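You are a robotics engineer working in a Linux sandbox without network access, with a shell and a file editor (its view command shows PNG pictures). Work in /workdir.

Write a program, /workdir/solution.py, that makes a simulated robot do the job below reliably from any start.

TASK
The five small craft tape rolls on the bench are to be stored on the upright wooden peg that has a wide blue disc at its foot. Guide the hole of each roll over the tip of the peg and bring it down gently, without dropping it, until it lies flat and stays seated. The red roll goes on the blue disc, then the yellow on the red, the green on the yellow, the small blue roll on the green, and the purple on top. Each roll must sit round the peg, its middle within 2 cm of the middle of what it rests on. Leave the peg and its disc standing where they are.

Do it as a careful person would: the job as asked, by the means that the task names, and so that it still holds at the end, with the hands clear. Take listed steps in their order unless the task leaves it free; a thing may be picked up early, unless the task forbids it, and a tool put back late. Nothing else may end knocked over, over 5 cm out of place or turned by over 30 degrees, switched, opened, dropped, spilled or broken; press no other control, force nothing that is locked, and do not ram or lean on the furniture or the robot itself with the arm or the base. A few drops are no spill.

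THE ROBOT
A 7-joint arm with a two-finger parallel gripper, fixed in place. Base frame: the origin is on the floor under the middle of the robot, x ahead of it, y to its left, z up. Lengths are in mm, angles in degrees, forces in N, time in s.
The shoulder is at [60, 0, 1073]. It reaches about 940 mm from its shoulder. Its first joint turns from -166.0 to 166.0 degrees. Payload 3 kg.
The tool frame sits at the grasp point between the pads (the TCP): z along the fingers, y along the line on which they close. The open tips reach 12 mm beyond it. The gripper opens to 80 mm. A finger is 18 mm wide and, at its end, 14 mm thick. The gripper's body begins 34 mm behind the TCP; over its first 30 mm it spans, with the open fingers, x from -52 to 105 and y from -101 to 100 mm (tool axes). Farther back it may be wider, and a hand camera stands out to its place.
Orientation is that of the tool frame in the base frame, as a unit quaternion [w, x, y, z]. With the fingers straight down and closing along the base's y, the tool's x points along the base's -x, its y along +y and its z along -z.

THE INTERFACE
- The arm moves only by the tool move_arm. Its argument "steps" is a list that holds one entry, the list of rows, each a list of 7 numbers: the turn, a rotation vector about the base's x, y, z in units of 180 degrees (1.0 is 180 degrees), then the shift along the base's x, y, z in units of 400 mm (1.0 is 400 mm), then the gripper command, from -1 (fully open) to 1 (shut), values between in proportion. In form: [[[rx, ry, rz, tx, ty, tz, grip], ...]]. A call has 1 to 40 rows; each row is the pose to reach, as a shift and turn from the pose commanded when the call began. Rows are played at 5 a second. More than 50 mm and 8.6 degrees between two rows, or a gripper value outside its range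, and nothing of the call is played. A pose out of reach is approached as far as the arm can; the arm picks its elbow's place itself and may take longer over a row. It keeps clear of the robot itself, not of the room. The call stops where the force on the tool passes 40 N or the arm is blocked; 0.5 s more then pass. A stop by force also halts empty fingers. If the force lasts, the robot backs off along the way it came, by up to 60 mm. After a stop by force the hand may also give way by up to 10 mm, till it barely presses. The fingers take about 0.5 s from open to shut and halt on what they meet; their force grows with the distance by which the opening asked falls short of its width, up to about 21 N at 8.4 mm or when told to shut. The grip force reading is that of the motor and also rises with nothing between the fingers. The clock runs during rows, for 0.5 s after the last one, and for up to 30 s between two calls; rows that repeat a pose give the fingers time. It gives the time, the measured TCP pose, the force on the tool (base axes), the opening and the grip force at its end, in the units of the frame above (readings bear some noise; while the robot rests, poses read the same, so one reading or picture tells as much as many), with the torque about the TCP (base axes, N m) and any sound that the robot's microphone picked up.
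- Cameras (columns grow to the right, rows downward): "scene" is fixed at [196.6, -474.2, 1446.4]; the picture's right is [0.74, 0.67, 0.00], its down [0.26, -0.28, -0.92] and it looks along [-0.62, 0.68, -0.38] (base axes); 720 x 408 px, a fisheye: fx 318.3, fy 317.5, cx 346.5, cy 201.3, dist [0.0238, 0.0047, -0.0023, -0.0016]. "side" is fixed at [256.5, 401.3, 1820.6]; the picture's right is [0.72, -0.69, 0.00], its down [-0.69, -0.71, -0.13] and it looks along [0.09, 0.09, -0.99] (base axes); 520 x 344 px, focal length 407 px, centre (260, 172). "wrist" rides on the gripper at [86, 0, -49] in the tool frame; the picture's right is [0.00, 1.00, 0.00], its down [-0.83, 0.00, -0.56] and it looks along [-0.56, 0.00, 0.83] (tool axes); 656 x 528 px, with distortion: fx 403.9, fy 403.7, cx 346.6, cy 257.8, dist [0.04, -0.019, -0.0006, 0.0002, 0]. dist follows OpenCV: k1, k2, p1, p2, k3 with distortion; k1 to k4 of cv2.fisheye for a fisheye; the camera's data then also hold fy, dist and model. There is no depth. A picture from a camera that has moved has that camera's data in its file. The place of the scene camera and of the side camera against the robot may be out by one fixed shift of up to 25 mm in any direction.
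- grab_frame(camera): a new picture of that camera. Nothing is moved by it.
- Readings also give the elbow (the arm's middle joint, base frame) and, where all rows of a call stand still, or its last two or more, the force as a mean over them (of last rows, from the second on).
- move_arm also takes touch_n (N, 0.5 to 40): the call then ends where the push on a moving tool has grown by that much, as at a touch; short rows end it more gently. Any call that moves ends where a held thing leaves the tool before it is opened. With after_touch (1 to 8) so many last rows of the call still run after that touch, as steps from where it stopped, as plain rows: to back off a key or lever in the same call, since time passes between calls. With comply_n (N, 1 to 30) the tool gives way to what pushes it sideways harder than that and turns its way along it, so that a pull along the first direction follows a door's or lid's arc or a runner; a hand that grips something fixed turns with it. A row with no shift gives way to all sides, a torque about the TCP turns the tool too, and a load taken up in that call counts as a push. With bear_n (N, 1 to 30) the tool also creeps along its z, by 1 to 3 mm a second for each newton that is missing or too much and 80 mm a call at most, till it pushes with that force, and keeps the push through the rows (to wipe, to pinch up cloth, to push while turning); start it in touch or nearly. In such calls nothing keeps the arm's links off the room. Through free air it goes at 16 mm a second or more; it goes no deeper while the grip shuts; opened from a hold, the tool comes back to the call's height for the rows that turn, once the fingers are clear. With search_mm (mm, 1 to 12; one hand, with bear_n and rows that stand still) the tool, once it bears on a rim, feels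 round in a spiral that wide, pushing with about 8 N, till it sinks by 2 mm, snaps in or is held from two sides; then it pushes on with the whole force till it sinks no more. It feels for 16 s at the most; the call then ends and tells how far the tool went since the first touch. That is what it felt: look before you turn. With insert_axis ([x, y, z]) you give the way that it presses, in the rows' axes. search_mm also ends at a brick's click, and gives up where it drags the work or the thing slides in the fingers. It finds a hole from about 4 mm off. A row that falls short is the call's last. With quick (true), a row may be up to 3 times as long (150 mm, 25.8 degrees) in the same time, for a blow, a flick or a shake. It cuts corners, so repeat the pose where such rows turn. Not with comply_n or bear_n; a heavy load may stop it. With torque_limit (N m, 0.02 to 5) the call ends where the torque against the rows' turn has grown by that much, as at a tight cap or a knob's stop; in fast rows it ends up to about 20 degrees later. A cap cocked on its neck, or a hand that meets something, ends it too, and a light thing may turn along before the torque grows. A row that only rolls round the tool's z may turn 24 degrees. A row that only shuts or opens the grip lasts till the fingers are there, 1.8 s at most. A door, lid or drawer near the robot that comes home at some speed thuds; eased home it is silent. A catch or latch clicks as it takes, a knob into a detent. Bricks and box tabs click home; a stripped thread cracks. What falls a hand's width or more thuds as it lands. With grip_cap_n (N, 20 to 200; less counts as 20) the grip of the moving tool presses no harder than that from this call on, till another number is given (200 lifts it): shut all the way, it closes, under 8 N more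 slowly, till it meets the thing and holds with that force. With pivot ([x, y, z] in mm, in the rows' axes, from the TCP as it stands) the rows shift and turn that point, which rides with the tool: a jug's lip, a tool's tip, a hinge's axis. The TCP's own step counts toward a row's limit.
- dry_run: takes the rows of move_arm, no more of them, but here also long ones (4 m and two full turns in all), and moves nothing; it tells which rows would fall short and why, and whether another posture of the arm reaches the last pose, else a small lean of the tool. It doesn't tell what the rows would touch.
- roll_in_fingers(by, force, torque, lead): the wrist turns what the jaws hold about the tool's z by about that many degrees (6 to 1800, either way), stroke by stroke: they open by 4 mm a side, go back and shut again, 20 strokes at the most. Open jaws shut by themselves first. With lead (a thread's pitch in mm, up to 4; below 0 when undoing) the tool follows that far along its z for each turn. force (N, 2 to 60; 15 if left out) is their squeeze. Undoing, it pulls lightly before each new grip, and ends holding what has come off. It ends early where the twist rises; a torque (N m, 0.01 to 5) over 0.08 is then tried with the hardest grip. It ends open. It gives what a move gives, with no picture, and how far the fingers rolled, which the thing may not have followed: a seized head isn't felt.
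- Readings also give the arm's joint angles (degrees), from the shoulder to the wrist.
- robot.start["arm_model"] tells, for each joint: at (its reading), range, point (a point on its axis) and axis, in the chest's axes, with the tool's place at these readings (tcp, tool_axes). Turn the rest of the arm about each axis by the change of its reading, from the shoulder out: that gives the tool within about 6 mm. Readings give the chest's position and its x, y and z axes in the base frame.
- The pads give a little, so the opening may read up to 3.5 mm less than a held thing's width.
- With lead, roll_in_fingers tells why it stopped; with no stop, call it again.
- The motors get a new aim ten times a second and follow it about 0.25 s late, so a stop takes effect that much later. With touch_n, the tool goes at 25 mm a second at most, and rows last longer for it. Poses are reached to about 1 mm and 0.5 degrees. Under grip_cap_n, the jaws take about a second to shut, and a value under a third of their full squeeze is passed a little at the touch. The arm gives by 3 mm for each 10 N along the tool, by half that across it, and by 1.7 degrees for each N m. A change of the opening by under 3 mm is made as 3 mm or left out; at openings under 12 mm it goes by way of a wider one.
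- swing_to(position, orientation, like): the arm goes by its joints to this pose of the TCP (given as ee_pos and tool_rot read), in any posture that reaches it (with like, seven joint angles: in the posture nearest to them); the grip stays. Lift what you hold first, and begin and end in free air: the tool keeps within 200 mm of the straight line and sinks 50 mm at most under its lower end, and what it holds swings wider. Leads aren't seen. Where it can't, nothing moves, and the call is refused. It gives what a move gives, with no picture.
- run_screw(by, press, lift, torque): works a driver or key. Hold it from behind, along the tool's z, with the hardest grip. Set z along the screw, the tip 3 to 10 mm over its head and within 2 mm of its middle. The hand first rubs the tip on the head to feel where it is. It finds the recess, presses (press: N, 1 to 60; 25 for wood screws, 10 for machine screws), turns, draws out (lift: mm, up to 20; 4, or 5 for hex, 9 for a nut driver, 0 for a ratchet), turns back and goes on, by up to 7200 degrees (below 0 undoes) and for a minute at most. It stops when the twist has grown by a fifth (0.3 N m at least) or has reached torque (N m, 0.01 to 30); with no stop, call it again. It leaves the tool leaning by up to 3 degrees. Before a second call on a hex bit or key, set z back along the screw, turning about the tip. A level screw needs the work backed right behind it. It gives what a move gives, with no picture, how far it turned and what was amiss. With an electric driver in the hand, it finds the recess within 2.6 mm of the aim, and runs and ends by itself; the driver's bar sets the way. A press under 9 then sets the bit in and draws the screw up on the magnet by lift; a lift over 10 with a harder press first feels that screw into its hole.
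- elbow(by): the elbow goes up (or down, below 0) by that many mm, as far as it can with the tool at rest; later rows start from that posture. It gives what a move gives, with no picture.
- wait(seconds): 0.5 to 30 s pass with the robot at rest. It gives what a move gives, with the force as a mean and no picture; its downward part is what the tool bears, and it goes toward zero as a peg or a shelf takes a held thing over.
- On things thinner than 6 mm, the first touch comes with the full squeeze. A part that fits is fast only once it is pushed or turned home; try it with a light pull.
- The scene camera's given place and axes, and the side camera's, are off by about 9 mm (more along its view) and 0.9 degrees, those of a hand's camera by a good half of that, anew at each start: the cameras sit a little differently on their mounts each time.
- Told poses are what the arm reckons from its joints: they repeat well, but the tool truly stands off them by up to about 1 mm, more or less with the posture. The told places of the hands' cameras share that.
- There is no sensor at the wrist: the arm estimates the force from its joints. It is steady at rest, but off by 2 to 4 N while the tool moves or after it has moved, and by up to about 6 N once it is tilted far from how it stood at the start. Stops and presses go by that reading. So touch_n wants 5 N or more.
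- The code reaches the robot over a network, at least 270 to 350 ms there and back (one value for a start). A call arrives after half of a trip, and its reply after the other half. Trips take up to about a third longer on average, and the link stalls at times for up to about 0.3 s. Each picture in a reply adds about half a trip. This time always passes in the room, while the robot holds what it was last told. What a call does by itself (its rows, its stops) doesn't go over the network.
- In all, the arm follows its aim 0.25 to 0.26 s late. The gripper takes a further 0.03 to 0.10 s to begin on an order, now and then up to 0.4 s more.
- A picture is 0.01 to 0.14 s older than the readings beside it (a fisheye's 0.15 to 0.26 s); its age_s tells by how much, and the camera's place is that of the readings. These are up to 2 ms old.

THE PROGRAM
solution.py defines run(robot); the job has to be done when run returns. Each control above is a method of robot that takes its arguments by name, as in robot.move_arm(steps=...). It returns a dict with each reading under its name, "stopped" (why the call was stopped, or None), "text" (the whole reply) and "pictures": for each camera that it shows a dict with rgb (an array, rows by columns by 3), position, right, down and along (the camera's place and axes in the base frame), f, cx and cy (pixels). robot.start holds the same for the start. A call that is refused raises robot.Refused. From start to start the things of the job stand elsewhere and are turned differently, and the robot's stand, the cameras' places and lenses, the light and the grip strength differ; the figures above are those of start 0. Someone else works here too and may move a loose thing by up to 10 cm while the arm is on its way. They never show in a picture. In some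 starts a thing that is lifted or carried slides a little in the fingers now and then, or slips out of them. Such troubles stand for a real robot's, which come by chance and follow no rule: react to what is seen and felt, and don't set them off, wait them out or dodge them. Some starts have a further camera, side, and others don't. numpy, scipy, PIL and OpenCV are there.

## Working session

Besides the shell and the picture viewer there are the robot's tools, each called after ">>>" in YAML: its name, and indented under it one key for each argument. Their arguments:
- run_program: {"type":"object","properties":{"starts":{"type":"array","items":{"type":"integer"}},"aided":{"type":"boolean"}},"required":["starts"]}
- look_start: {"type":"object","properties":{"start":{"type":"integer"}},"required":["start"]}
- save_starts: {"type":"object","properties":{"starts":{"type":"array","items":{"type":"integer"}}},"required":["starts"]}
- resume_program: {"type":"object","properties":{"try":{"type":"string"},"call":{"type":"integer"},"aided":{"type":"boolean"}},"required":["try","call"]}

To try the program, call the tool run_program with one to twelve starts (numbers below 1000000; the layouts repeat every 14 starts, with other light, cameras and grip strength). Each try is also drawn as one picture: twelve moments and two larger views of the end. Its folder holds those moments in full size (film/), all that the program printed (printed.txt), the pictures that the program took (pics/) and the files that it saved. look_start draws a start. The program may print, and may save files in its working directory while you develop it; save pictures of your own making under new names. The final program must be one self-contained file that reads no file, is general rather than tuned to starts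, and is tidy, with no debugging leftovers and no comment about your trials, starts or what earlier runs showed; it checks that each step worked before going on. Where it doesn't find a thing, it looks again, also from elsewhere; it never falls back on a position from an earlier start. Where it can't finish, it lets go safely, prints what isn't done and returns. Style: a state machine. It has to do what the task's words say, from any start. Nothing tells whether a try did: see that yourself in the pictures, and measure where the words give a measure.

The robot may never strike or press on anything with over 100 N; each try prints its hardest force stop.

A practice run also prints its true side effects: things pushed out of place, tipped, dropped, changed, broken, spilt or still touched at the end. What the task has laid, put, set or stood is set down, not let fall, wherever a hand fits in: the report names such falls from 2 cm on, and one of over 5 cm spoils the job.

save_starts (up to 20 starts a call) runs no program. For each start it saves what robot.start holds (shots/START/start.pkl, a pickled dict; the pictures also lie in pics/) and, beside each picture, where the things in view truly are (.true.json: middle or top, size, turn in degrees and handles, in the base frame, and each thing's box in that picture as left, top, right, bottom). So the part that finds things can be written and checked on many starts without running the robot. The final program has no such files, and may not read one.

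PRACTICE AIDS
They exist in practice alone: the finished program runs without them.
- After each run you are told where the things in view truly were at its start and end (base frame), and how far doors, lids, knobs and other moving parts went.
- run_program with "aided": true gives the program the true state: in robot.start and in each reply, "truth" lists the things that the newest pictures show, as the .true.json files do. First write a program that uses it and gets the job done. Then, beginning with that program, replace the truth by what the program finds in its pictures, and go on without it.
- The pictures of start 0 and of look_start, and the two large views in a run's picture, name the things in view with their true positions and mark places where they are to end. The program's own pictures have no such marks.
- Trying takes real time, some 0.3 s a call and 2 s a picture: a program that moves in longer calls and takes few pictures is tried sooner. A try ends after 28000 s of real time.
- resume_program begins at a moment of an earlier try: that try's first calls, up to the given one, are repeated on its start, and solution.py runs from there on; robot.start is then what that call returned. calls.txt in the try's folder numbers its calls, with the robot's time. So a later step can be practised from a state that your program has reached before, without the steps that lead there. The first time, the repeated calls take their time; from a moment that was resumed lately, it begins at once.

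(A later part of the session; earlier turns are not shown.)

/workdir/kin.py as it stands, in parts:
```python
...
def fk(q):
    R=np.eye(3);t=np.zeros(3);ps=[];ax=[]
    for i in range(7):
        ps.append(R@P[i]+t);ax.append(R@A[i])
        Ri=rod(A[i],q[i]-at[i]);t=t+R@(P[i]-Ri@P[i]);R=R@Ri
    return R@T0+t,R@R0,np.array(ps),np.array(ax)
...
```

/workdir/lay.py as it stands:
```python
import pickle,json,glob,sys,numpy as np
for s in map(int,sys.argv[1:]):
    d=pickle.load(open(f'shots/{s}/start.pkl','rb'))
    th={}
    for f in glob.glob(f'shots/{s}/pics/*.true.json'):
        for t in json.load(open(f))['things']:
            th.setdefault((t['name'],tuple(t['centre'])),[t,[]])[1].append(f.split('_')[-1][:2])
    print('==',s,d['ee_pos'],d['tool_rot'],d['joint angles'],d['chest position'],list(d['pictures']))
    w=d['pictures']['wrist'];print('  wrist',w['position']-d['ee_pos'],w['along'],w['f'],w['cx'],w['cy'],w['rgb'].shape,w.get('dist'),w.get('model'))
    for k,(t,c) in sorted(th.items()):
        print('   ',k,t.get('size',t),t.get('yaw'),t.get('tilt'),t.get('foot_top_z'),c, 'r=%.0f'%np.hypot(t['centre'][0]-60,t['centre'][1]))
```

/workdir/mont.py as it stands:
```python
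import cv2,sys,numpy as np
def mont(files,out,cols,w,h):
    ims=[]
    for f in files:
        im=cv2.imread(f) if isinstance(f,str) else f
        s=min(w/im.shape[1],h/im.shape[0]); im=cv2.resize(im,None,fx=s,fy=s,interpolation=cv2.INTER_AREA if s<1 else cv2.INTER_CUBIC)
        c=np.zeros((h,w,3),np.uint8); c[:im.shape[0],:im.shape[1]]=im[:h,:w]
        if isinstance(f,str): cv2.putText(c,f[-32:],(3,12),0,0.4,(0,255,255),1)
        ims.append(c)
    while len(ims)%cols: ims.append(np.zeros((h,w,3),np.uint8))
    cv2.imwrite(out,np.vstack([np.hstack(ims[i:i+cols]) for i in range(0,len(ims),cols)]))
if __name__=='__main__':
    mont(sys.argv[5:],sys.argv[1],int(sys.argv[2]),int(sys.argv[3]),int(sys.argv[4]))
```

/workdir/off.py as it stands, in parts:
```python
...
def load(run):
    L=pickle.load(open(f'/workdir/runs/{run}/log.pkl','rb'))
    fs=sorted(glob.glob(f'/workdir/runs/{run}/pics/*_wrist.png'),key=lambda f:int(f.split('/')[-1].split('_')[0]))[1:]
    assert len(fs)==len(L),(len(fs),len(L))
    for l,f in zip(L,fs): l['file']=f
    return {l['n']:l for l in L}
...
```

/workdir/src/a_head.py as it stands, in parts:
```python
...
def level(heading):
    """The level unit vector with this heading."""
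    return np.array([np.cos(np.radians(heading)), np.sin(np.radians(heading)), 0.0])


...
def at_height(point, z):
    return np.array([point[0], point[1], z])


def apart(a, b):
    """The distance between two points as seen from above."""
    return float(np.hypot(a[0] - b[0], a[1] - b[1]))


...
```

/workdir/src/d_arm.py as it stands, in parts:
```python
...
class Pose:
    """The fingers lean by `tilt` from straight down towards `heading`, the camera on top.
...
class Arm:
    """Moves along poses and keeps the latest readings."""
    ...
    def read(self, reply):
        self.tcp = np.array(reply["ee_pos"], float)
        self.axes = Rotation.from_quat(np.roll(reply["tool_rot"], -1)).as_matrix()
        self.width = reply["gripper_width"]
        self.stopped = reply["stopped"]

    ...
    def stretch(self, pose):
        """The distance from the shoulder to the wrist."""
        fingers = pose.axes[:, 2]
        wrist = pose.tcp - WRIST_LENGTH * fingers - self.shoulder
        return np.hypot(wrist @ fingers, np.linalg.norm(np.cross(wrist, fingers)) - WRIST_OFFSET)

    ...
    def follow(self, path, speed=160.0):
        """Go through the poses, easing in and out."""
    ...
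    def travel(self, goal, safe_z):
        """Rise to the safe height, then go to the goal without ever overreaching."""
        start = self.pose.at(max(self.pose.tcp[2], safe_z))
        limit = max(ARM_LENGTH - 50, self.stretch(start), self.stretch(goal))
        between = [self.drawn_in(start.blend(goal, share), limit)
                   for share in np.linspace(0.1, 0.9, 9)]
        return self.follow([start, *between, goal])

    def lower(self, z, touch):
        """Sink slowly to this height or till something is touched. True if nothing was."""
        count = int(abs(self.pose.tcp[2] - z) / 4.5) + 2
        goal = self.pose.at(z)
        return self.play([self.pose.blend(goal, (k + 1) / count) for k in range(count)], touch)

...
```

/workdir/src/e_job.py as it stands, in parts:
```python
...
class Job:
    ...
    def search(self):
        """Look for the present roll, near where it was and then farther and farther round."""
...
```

View /workdir/v/b.png

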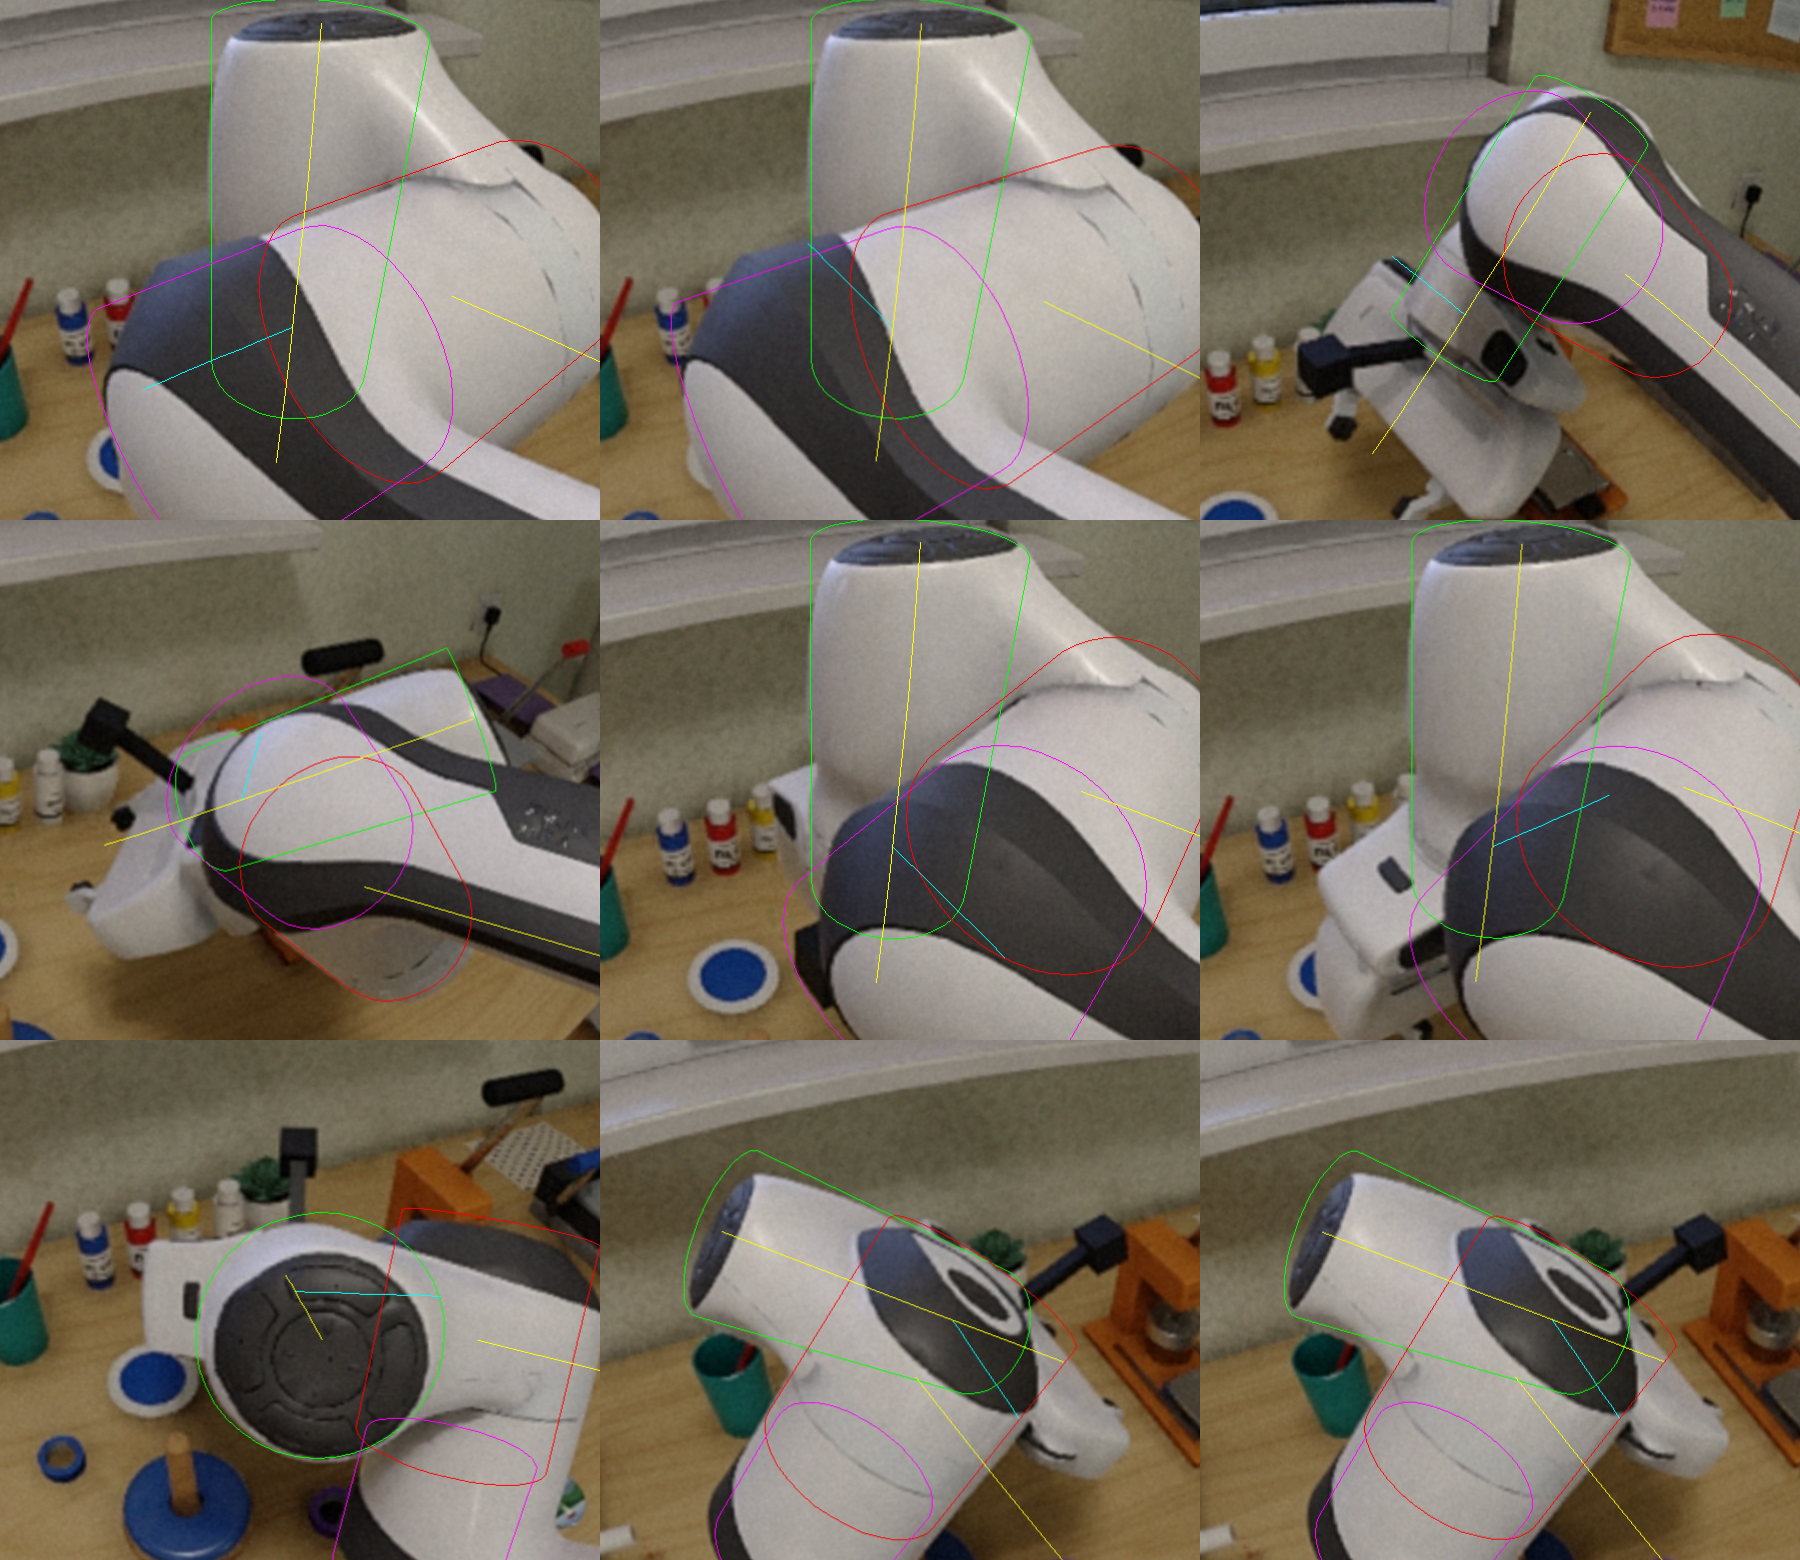

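View /workdir/v/a.png

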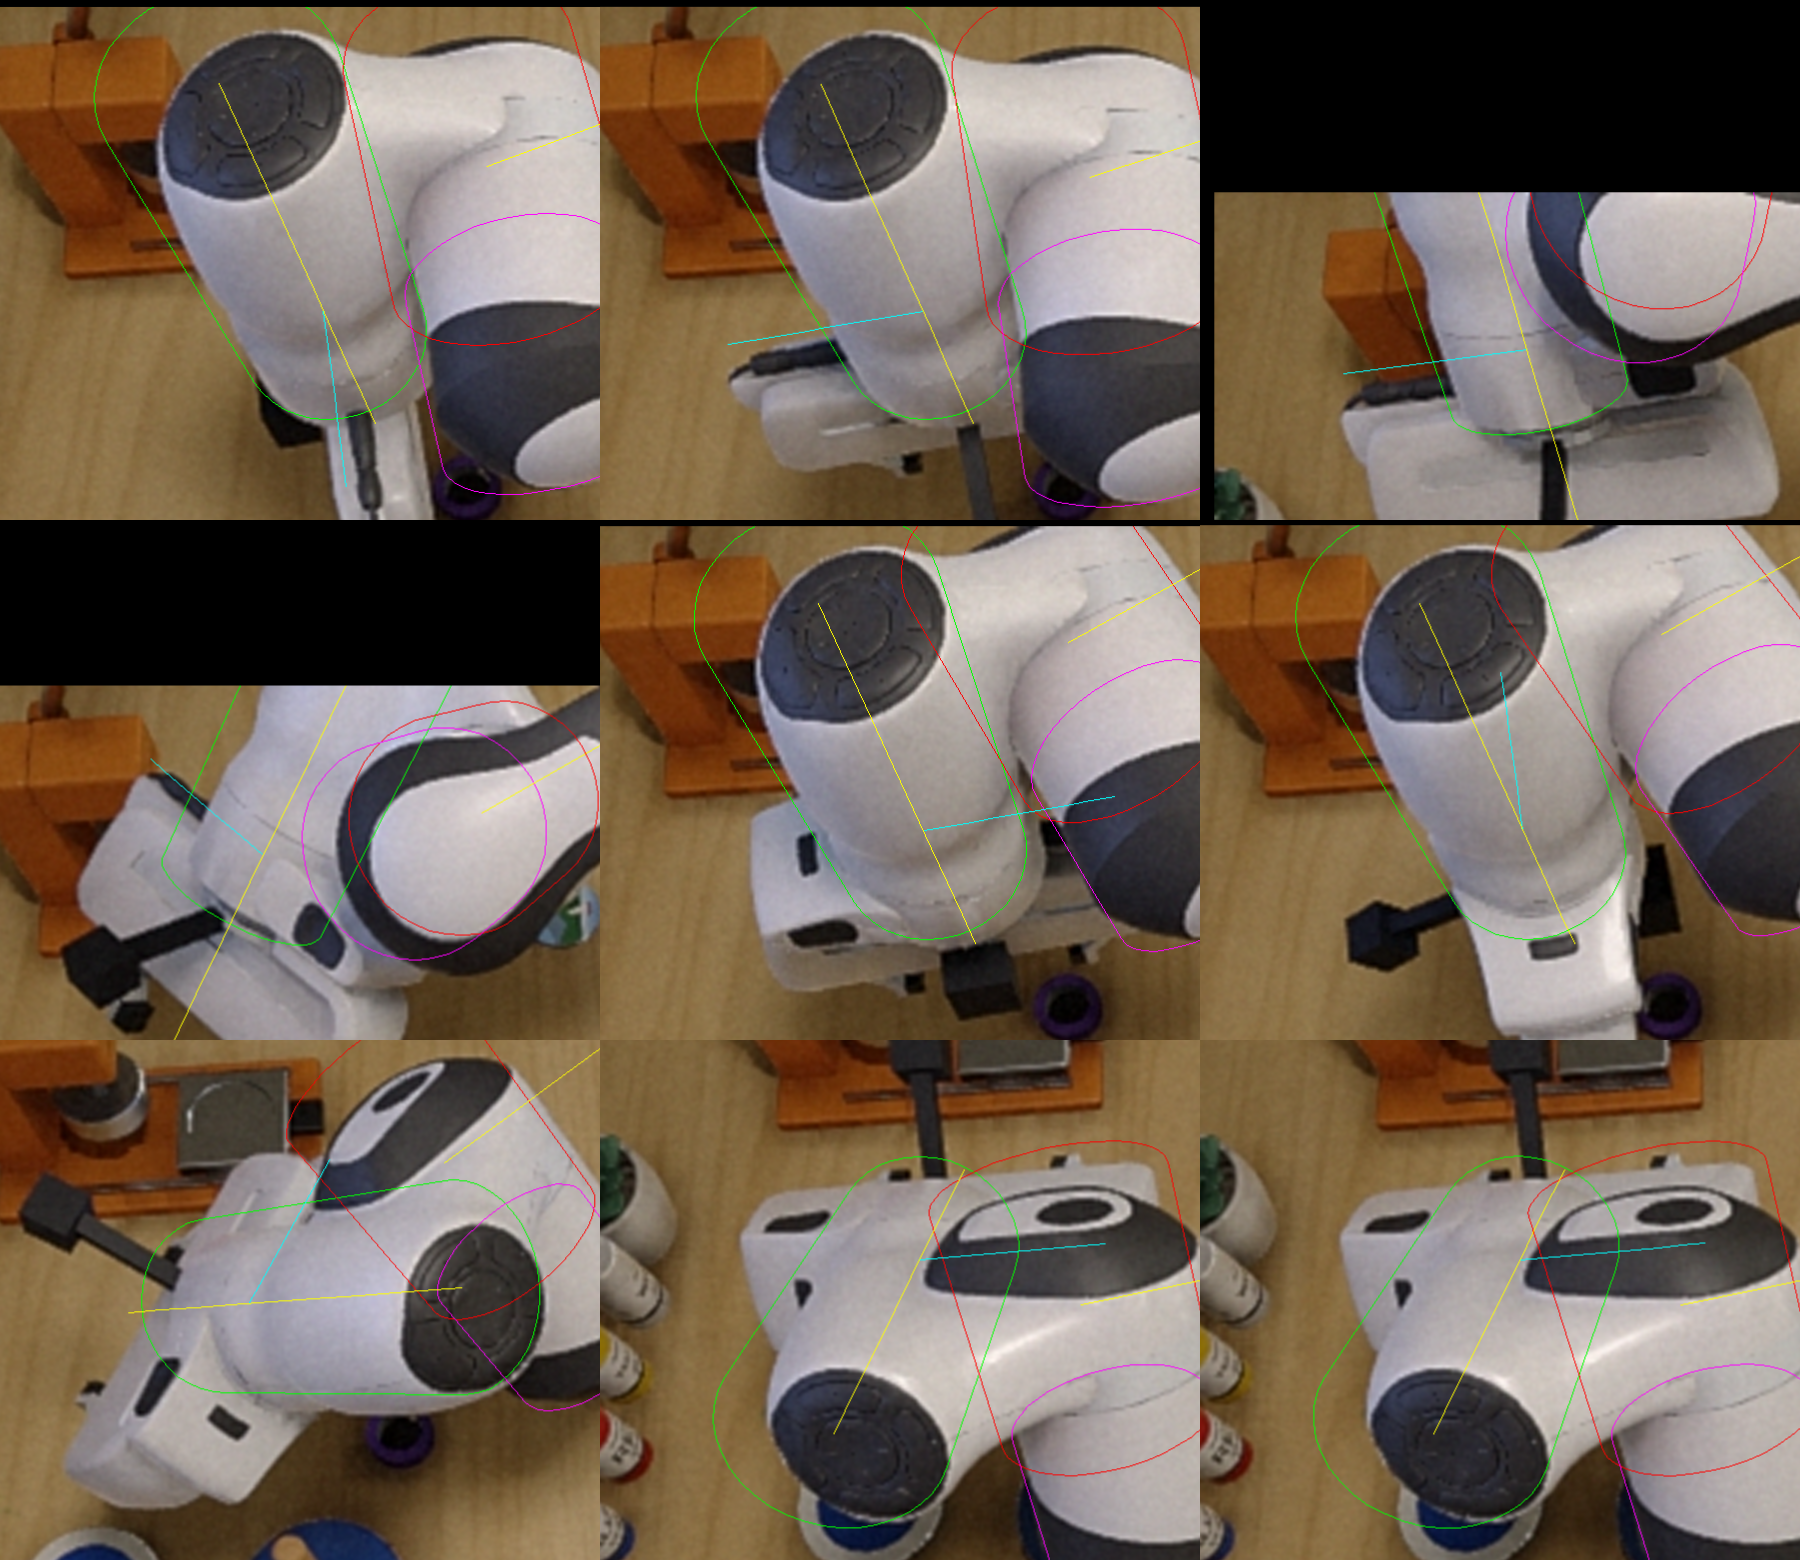

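```bash
cd /workdir
cat > clr.py <<'EOF'
import re,glob,sys,pickle
from kin import *
def ring(c,a,r):
    u=np.cross(a,[.36,.48,.8]);u/=np.linalg.norm(u);v=np.cross(a,u);t=np.linspace(0,2*np.pi,40)[:,None]
    return c+r*(np.cos(t)*u+np.sin(t)*v)
rows=[]
for d in sum((sorted(glob.glob(f'runs/{a}_*')) for a in sys.argv[1:]),[]):
    foot=pickle.load(open(d+'/log.pkl','rb'))[6]['foot'];st=''
    best={}
    for l in open(d+'/dbg.txt'):
        if l[0]!=' ':
            st=' '.join(l.split()[:2]);sw=float(l.split()[3]) if 'swing' in l else 0;k=len(best)
        m=re.search(r' q (\[.*?\])',l)
        if m and st.startswith(('TAKE','THREAD')): best[k]=(st,sw,eval(m.group(1)))
    for st,sw,q in best.values():
        t,R,ps,ax=fk(np.radians(q));S=ps[0];W=ps[5];E=ps[3]
        pts=np.vstack([ring(W+l*ax[5],ax[5],50 if l<60 else 45) for l in range(-56,131,6)])
        pg=np.hypot(np.maximum(np.linalg.norm(pts[:,:2]-foot[:2],axis=1)-9,0),np.maximum(pts[:,2]-1035,0)).min()
        u=(W-S)/np.linalg.norm(W-S);side=np.cross([0,0,1],u);side/=np.linalg.norm(side);up=np.cross(u,side)
        rows.append((sw,np.hypot(*(t-S)[:2]),np.degrees(np.arctan2((E-S)@side,(E-S)@up)),pts[:,2].min()-900,pg,np.linalg.norm(W-S),d[5:],st))
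for r in sorted(rows):
    if r[7].startswith('TAKE') : print('sw %4.0f r %3.0f swivel %4.0f bench %3.0f peg %3.0f d %3.0f %s %s'%r)
T=np.array([r[:6] for r in rows if r[7].startswith('THREAD')]);print('thread min',T.min(0).round(),'max',T.max(0).round())
EOF
python3 clr.py 007 008
```

```text
sw -330 r 761 swivel    1 bench  95 peg 137 d 597 007_start7 TAKE 3
sw -320 r 816 swivel   12 bench  80 peg 124 d 649 007_start2 TAKE 3
sw -320 r 817 swivel    6 bench  81 peg 127 d 649 008_start16 TAKE 3
sw -315 r 644 swivel    3 bench 112 peg 106 d 505 008_start10 TAKE 3
sw -315 r 720 swivel    8 bench 104 peg 145 d 571 007_start7 TAKE 4
sw -310 r 648 swivel   10 bench 112 peg 160 d 514 008_start11 TAKE 4
sw -310 r 692 swivel   -9 bench 112 peg 167 d 548 008_start13 TAKE 1
sw -310 r 733 swivel   48 bench  99 peg 174 d 586 007_start6 TAKE 4
sw -310 r 739 swivel   -2 bench 104 peg 138 d 590 008_start14 TAKE 1
sw -305 r 545 swivel    4 bench 125 peg 191 d 430 008_start10 TAKE 4
sw -305 r 733 swivel   21 bench 104 peg 183 d 597 007_start1 TAKE 4
sw -305 r 734 swivel  -19 bench 100 peg 184 d 586 008_start15 TAKE 4
sw -305 r 753 swivel   32 bench  97 peg 139 d 613 007_start6 TAKE 3
sw -300 r 676 swivel  -27 bench  89 peg 129 d 544 008_start12 TAKE 3
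sw -300 r 683 swivel    3 bench 109 peg 138 d 560 008_start11 TAKE 3
sw -300 r 685 swivel    4 bench 110 peg 182 d 560 008_start16 TAKE 2
sw -300 r 687 swivel    7 bench 111 peg 189 d 564 007_start2 TAKE 2
sw -295 r 637 swivel   -1 bench 112 peg 145 d 527 008_start13 TAKE 0
sw -295 r 775 swivel    6 bench 104 peg 145 d 649 007_start5 TAKE 4
sw -290 r 647 swivel    7 bench 118 peg 132 d 548 007_start1 TAKE 1
sw -290 r 648 swivel   -4 bench 117 peg 172 d 544 007_start5 TAKE 1
sw -285 r 651 swivel  -44 bench  83 peg 139 d 544 008_start15 TAKE 1
sw -285 r 666 swivel   18 bench 119 peg 100 d 579 007_start6 TAKE 1
sw -280 r 607 swivel   -1 bench 118 peg 126 d 531 007_start7 TAKE 1
sw -280 r 629 swivel   -1 bench 117 peg  98 d 552 007_start4 TAKE 1
sw -280 r 664 swivel    5 bench 112 peg 133 d 586 007_start8 TAKE 1
sw -274 r 568 swivel    0 bench 127 peg 147 d 510 008_start11 TAKE 1
sw -264 r 516 swivel    1 bench 136 peg 133 d 487 008_start10 TAKE 1
sw -260 r 629 swivel    7 bench 126 peg  91 d 604 008_start9 TAKE 1
sw -240 r 504 swivel   -7 bench 139 peg  89 d 531 007_start3 TAKE 0
sw -190 r 508 swivel    2 bench 162 peg  53 d 610 008_start10 TAKE 0
sw -155 r 507 swivel  -49 bench 157 peg  71 d 610 008_start12 TAKE 0
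sw -145 r 530 swivel  -47 bench 166 peg 188 d 620 008_start12 TAKE 1
sw -130 r 503 swivel   -5 bench 127 peg 106 d 556 007_start4 TAKE 0
sw -130 r 521 swivel   -5 bench 131 peg 101 d 571 007_start7 TAKE 0
sw -130 r 562 swivel    6 bench 114 peg 100 d 610 008_start9 TAKE 2
sw -130 r 584 swivel   -7 bench 116 peg 142 d 635 007_start2 TAKE 0
sw -125 r 491 swivel  -36 bench 150 peg  87 d 548 008_start12 TAKE 2
sw -115 r 530 swivel   -6 bench 113 peg 146 d 552 008_start14 TAKE 2
sw -111 r 531 swivel  -38 bench 131 peg 145 d 552 008_start15 TAKE 2
sw -106 r 533 swivel    3 bench 103 peg 174 d 527 007_start1 TAKE 2
sw -105 r 635 swivel  -12 bench  97 peg 176 d 623 008_start14 TAKE 0
sw -100 r 575 swivel    6 bench  88 peg 207 d 552 007_start6 TAKE 0
sw -100 r 581 swivel  -11 bench  97 peg 200 d 564 008_start16 TAKE 0
sw  -95 r 572 swivel   -1 bench  87 peg 116 d 540 007_start7 TAKE 2
sw  -95 r 645 swivel   -4 bench  89 peg 172 d 607 007_start8 TAKE 0
sw  -90 r 576 swivel  -27 bench 102 peg 152 d 540 008_start12 TAKE 4
sw  -85 r 580 swivel   -5 bench  95 peg 190 d 523 008_start11 TAKE 0
sw  -85 r 726 swivel  -10 bench  67 peg 159 d 655 007_start4 TAKE 3
sw  -80 r 602 swivel  -12 bench  88 peg 162 d 531 008_start13 TAKE 2
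sw  -75 r 620 swivel    3 bench  78 peg 180 d 531 007_start8 TAKE 2
sw  -70 r 609 swivel   -1 bench  74 peg 133 d 514 007_start4 TAKE 2
sw  -70 r 771 swivel  -22 bench  50 peg 158 d 660 008_start13 TAKE 3
sw  -65 r 605 swivel   -4 bench  80 peg 113 d 501 007_start3 TAKE 4
sw  -61 r 491 swivel   -0 bench  91 peg 179 d 389 008_start10 TAKE 2
sw  -55 r 652 swivel  -10 bench  65 peg 152 d 527 007_start3 TAKE 3
sw  -55 r 668 swivel    6 bench  64 peg 158 d 535 008_start9 TAKE 4
sw  -55 r 810 swivel   -9 bench  41 peg 112 d 662 007_start5 TAKE 3
sw  -50 r 570 swivel   -8 bench  82 peg 199 d 445 007_start3 TAKE 1
sw  -50 r 607 swivel   -3 bench  76 peg 190 d 478 007_start5 TAKE 2
sw  -50 r 644 swivel  -10 bench  73 peg 175 d 510 007_start5 TAKE 0
sw  -50 r 677 swivel   -8 bench  64 peg 172 d 540 008_start16 TAKE 1
sw  -50 r 706 swivel   -1 bench  57 peg 121 d 564 007_start4 TAKE 4
sw  -45 r 557 swivel   -1 bench  83 peg 189 d 430 008_start11 TAKE 2
sw  -45 r 674 swivel   -4 bench  65 peg 173 d 531 007_start2 TAKE 1
sw  -40 r 707 swivel  -39 bench  47 peg 166 d 552 008_start15 TAKE 3
sw  -40 r 762 swivel  -12 bench  42 peg 136 d 604 008_start13 TAKE 4
sw  -35 r 552 swivel   -4 bench  87 peg 169 d 420 007_start3 TAKE 2
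sw  -35 r 619 swivel   13 bench  82 peg 184 d 483 007_start6 TAKE 2
sw  -35 r 621 swivel   -1 bench  72 peg 190 d 483 008_start9 TAKE 0
sw  -35 r 731 swivel    5 bench  59 peg 162 d 571 007_start8 TAKE 3
sw  -35 r 794 swivel   15 bench  30 peg 138 d 620 007_start2 TAKE 4
sw  -35 r 795 swivel    9 bench  34 peg 134 d 623 008_start16 TAKE 4
sw  -30 r 638 swivel   -0 bench  77 peg 170 d 496 007_start1 TAKE 0
sw  -30 r 812 swivel   12 bench  25 peg 134 d 632 007_start8 TAKE 4
sw  -30 r 902 swivel    6 bench  -1 peg  62 d 707 007_start1 TAKE 3
sw  -25 r 633 swivel  -62 bench  30 peg 197 d 464 008_start15 TAKE 0
sw  -25 r 738 swivel    3 bench  58 peg 137 d 579 008_start9 TAKE 3
sw  -25 r 902 swivel  -10 bench   9 peg   0 d 706 008_start14 TAKE 3
sw  -25 r 902 swivel   -9 bench   9 peg   0 d 706 008_start14 TAKE 3
sw   -9 r 852 swivel  -60 bench  78 peg   3 d 684 008_start15 TAKE 3
thread min [-305.  625.  -55.   82.  103.  496.] max [-55. 769.  45. 202. 162. 655.]
```

```bash
cd /workdir && cat > post.py <<'EOF'
import re,glob,sys,pickle
from kin import *
UP=np.array([0,0,1.])
unit=lambda v:v/np.linalg.norm(v)
def wrist(S,tcp,fingers,swivel,n=8):
    back=tcp-207*fingers
    forearm=unit(back-S)
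    for _ in range(n):
        hinge=unit(np.cross(forearm,fingers))
        middle=back+88*np.cross(hinge,fingers)
        d=np.linalg.norm(middle-S);u=(middle-S)/d
        pitch=np.arccos(min(1,(392.8**2+d*d-326.6**2)/(2*392.8*d)))+np.radians(12.1)
        side=unit(np.cross(UP,u))
        forearm=unit(forearm*0.3+np.cos(pitch)*u-np.sin(pitch)*(np.cos(swivel)*np.cross(u,side)+np.sin(swivel)*side))
    return middle,hinge,forearm
if __name__=='__main__':
  E_=[]
  for d in sorted(glob.glob('runs/00[78]_*')):
    for l in open(d+'/dbg.txt'):
        m=re.search(r' q (\[.*?\])',l)
        if not m: continue
        q=eval(m.group(1));t,R,ps,ax=fk(np.radians(q));S=ps[0];W=ps[5];E=ps[3]
        u=unit(W-S);side=unit(np.cross(UP,u));sw=np.arctan2((E-S)@side,(E-S)@np.cross(u,side))
        w,h,f=wrist(S,t,R[:,2],sw)
        e=np.linalg.norm(w+130*h-W-130*ax[5]);E_.append(e)
        if e>8: print(d,q,e.round())
  print(np.percentile(E_,[50,90,99,100]))
EOF
python3 post.py
cat src/a_head.py src/b_vision.py src/c_map.py src/d_arm.py > solution.py && cat >> solution.py <<'EOF'
def run(robot):
    arm=Arm(robot)
    f=robot.move_arm
    def show(o,t=''):
        extra=[l for l in o['text'].split('\n') if not l.startswith(('clock','ee_','tool_','contact','wrist_','gripper_','finger_','joint','elbow:','chest'))]
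        print(t,o['clock'],o['ee_pos'],'r %.1f'%apart(o['ee_pos'],arm.shoulder),np.round(o['joint angles']).astype(int).tolist(),o['elbow'],o['contact_force'],extra)
    class R:
        def move_arm(s,**k):
            o=f(**k); show(o,'   '); return o
    arm.robot=R()
    def P(r,b,sw,tilt,z=1080): return Pose(at_height(arm.shoulder+r*level(b),z),b+sw,tilt)
    arm.travel(P(500,55,-155,50),1080)
    arm.travel(P(630,55,-40,50),1080)
    o=robot.elbow(by=200);show(o,'elbow');arm.read(o)
    try:
        o=robot.elbow(by=200);show(o,'elbow');arm.read(o)
    except robot.Refused as e: print('refused',e)
    arm.follow([arm.pose])
    for r,sw in ((890,-10),(905,0),(915,0),(920,0),(925,0),(915,8)):
        print(r,sw,'stretch',arm.stretch(P(r,66,sw,50)),arm.stretch(P(r,66,sw,50,980)))
        print(arm.travel(P(r,66,sw,50),1080))
        print(arm.lower(1000,9))
    arm.follow([P(850,66,-20,50)])
EOF
```

```text
[0.10205015 0.11532768 0.13864799 0.1499191 ]
```

>>> run_program:
  starts: [1]
  aided: true

```text
start 1: the program ran to its end; ended at 56 s after 18 calls; force stops 0; side effects: none; picture: runs/010_start1/film.png
truly, at the start (base frame, mm): craft tape roll middle [485.0, 480.0, 908.0], turned 33.0 degrees; blue ring middle [549.0, 554.0, 924.0], turned -135.0 degrees; craft tape roll middle [363.0, 577.0, 908.0], turned 162.0 degrees; craft tape roll middle [430.0, 379.0, 907.0], turned 171.0 degrees; craft tape roll middle [551.0, 699.0, 908.0], turned 75.0 degrees; craft tape roll middle [648.0, 441.0, 907.0], turned -135.0 degrees; badge blank middle [587.0, 318.0, 902.0], turned -45.0 degrees; stacking rings middle [549.0, 554.0, 967.0], turned -135.0 degrees
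truly, at the end (base frame, mm): craft tape roll middle [485.0, 480.0, 908.0], turned 33.0 degrees; blue ring middle [549.0, 554.0, 924.0], turned -135.0 degrees; craft tape roll middle [363.0, 577.0, 908.0], turned 162.0 degrees; craft tape roll middle [430.0, 379.0, 907.0], turned 171.0 degrees; craft tape roll middle [551.0, 699.0, 908.0], turned 75.0 degrees; craft tape roll middle [648.0, 441.0, 907.0], turned -135.0 degrees; embossing roller crank middle [282.0, 934.0, 959.0], turned to 0.0 degrees (shut 0.0, open 840.0); embossing roller middle [268.0, 947.0, 945.0], turned -45.0 degrees; embossing roller pattern flap middle [188.0, 868.0, 938.0], turned to -0.0 degrees (shut 0.0, open 110.0); embossing roller platform middle [190.0, 870.0, 929.0], slid to 0.0 (shut 0.0, open 220.0); flat paint brush middle [678.0, 794.0, 987.0], turned -133.0 degrees; brush pot middle [662.0, 809.0, 948.0], turned -135.0 degrees; stacking rings middle [549.0, 554.0, 967.0], turned -135.0 degrees; blue paint dish middle [669.0, 646.0, 906.0], turned -135.0 degrees; acrylic paint bottle middle [782.0, 774.0, 947.0], turned -45.0 degrees; acrylic paint bottle middle [817.0, 731.0, 947.0], turned -36.0 degrees
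truly, parts that move: embossing roller pattern flap turns from 0 (shut) to 110 (open) degrees: -0 at the start, -0 to -0 on the way, -0 at the end; embossing roller platform slides from 0 (shut) to 220 (open) mm: 0 at the start, 0 to 0 on the way, 0 at the end; embossing roller crank turns from 0 (shut) to 840 (open) degrees: 0 at the start, 0 to 0 on the way, 0 at the end
4.1] [2.5, -0.3, 3.1] []
elbow 9.7 [421.5, 515.6, 1080.2] r 629.6 [50, 3, 9, 123, -70, 34, -82] [114.8, 84.9, 1384.1] [2.3, -0.1, 3.7] ['out of reach, approached as far as the arm can: row 1']
elbow 10.8 [421.5, 515.6, 1080.2] r 629.6 [50, 3, 9, 123, -70, 34, -82] [114.8, 84.9, 1384.1] [2.2, 0.0, 3.7] ['out of reach, approached as far as the arm can: row 1']
    12.5 [421.5, 515.6, 1080.2] r 629.6 [50, 3, 9, 123, -70, 34, -82] [114.8, 84.9, 1384.1] [2.2, 0.0, 3.7] ['mean force: [2.25, -0.03, 3.75]']
890 -10 stretch 680.3830322535813 676.632509820965
    15.7 [422.6, 813.3, 1079.8] r 890.4 [51, 51, 24, 61, -51, 26, -140] [217.9, 250.1, 1211.0] [3.3, -0.9, 3.9] []
True
    20.4 [422.0, 813.0, 999.9] r 889.9 [53, 56, 19, 62, -56, 19, -133] [221.9, 261.1, 1183.9] [3.3, 1.8, 1.0] []
True
905 0 stretch 693.6883225120138 690.4016685578063
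    22.4 [428.2, 826.5, 1079.8] r 904.8 [48, 58, 33, 54, -45, 26, -159] [232.1, 254.9, 1183.3] [2.2, 0.3, 0.8] []
True
    27.3 [428.3, 826.8, 1009.8] r 905.1 [48, 62, 30, 56, -48, 19, -155] [236.9, 261.0, 1158.0] [3.7, 1.1, 3.2] ["stopped in row 19: the force on the tool changed by as much as was asked; the commanded pose now lies on the row's line, as far along as the tool got"]
False
915 0 stretch 703.6339663503823 700.3939846685165
    29.3 [431.5, 835.9, 1079.6] r 914.7 [50, 61, 34, 48, -44, 28, -162] [225.9, 265.9, 1164.0] [3.5, 1.1, 1.7] []
True
    33.9 [432.2, 835.8, 1004.0] r 914.9 [50, 66, 30, 50, -47, 21, -158] [233.1, 269.9, 1137.0] [4.8, 3.3, 6.3] []
False
920 0 stretch 708.6073620194686 705.3902243907706
    35.9 [433.6, 840.3, 1079.3] r 919.6 [51, 64, 34, 44, -43, 30, -164] [221.9, 272.0, 1153.0] [3.5, 0.3, 1.7] []
True
    40.5 [434.5, 840.3, 1001.6] r 919.9 [51, 68, 30, 46, -46, 22, -160] [228.1, 275.0, 1126.1] [1.9, 1.8, 4.4] []
True
925 0 stretch 713.5811295251647 710.3865170259646
    42.4 [436.6, 845.1, 1080.2] r 925.2 [53, 66, 34, 38, -42, 32, -167] [214.0, 280.9, 1136.0] [3.7, -0.8, 1.6] []
True
    47.0 [436.7, 845.1, 999.3] r 925.2 [52, 70, 31, 42, -44, 24, -163] [223.2, 281.0, 1112.1] [2.1, 0.0, 3.0] []
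True
915 8 stretch 704.6506628476945 701.1661580658938
    49.1 [432.2, 835.7, 1079.5] r 914.8 [47, 63, 40, 48, -39, 28, -176] [235.0, 261.9, 1159.0] [2.1, 0.7, 1.8] []
True
    53.7 [433.3, 835.3, 999.2] r 914.9 [47, 68, 37, 50, -42, 21, -174] [242.1, 264.9, 1130.0] [5.0, 0.9, 1.1] []
True
    56.1 [405.6, 776.1, 1079.8] r 849.5 [58, 40, 11, 75, -54, 26, -122] [186.1, 232.9, 1263.1] [2.2, 0.4, 0.7] []
```

```bash
cd /workdir && cut -c1-200 runs/010_start1/calls.txt; head -3 runs/010_start1/printed.txt; python3 -c "
from kin import *
for q in ([48, 62, 30, 56, -48, 19, -155],[50, 66, 30, 50, -47, 21, -158],[51, 68, 30, 46, -46, 22, -160]):
    t,R,ps,ax=fk(np.radians(q));print(t.round(),ps[5].round(),(ps[5]+130*ax[5]).round(),ps[3].round())
"; python3 lay.py 1 | cut -c1-150
```

```text
1 3.9 s move_arm
2 8.5 s move_arm
3 9.7 s elbow
4 10.8 s elbow
5 12.5 s move_arm
6 15.7 s move_arm
7 20.4 s move_arm
8 22.4 s move_arm
9 27.3 s move_arm
10 29.3 s move_arm
11 33.9 s move_arm
12 35.9 s move_arm
13 40.5 s move_arm
14 42.4 s move_arm
15 47.0 s move_arm
16 49.1 s move_arm
17 53.7 s move_arm
18 56.1 s move_arm
    3.9 [346.5, 409.3, 1080.3] r 499.5 [58, 23, 5, 88, -17, 118, -18] [158.9, 171.7, 1332.0] [-0.5, 2.4, -1.5] []
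    8.5 [421.5, 515.7, 1080.4] r 629.7 [50, 3, 9, 123, -70, 34, -82] [114.8, 84.9, 1384.1] [2.5, -0.3, 3.1] []
elbow 9.7 [421.5, 515.6, 1080.2] r 629.6 [50, 3, 9, 123, -70, 34, -82] [114.8, 84.9, 1384.1] [2.3, -0.1, 3.7] ['out of reach, approached as far as the arm can: row 1']
[ 430.  827. 1014.] [ 379.  619. 1083.] [ 256.  636. 1043.] [ 238.  260. 1158.]
[ 433.  836. 1001.] [ 377.  629. 1072.] [ 254.  650. 1034.] [ 233.  270. 1136.]
[ 439.  839. 1004.] [ 379.  634. 1072.] [ 256.  658. 1036.] [ 229.  274. 1125.]
== 1 [345.2, 377.5, 1180.0] [0.001, 0.0, 1.0, 0.001] [51.5, -16.0, 1.2, 120.0, 0.3, 75.9, 52.6] [0.1, 0.0, 1072.9] ['scene', 'wrist', 'side']
  wrist [-85.9  -1.3  48.1] [ 0.5638  0.0009 -0.8259] 403.9 346.6 257.8 (528, 656, 3) [ 0.04   -0.019  -0.0006  0.0002  0.    ] radial
    ('badge blank', (587.0, 318.0, 902.0)) [58.0, 58.0, 4.0] -45.0 0 [900.0, 904.0] ['wr', 'si', 'sc'] r=616
    ('blue ring', (549.0, 554.0, 924.0)) [108.0, 103.0, 22.0] -135.0 0 [913.0, 934.0] ['wr', 'si', 'sc'] r=739
    ('craft tape roll', (363.0, 577.0, 908.0)) [44.0, 44.0, 15.0] 162.0 0 [900.0, 915.0] ['wr', 'si', 'sc'] r=652
    ('craft tape roll', (430.0, 379.0, 907.0)) [44.0, 44.0, 15.0] 171.0 0 [900.0, 915.0] ['wr', 'si', 'sc'] r=530
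    ('craft tape roll', (485.0, 480.0, 908.0)) [44.0, 44.0, 15.0] 33.0 0 [900.0, 915.0] ['wr', 'si', 'sc'] r=641
    ('craft tape roll', (551.0, 699.0, 908.0)) [44.0, 44.0, 15.0] 75.0 0 [900.0, 915.0] ['wr', 'si', 'sc'] r=854
    ('craft tape roll', (648.0, 441.0, 907.0)) [44.0, 44.0, 15.0] -135.0 0 [900.0, 915.0] ['wr', 'si', 'sc'] r=735
    ('stacking rings', (549.0, 554.0, 967.0)) [115.0, 115.0, 135.0] -135.0 0 [900.0, 1035.0] ['wr', 'si', 'sc'] r=739
```

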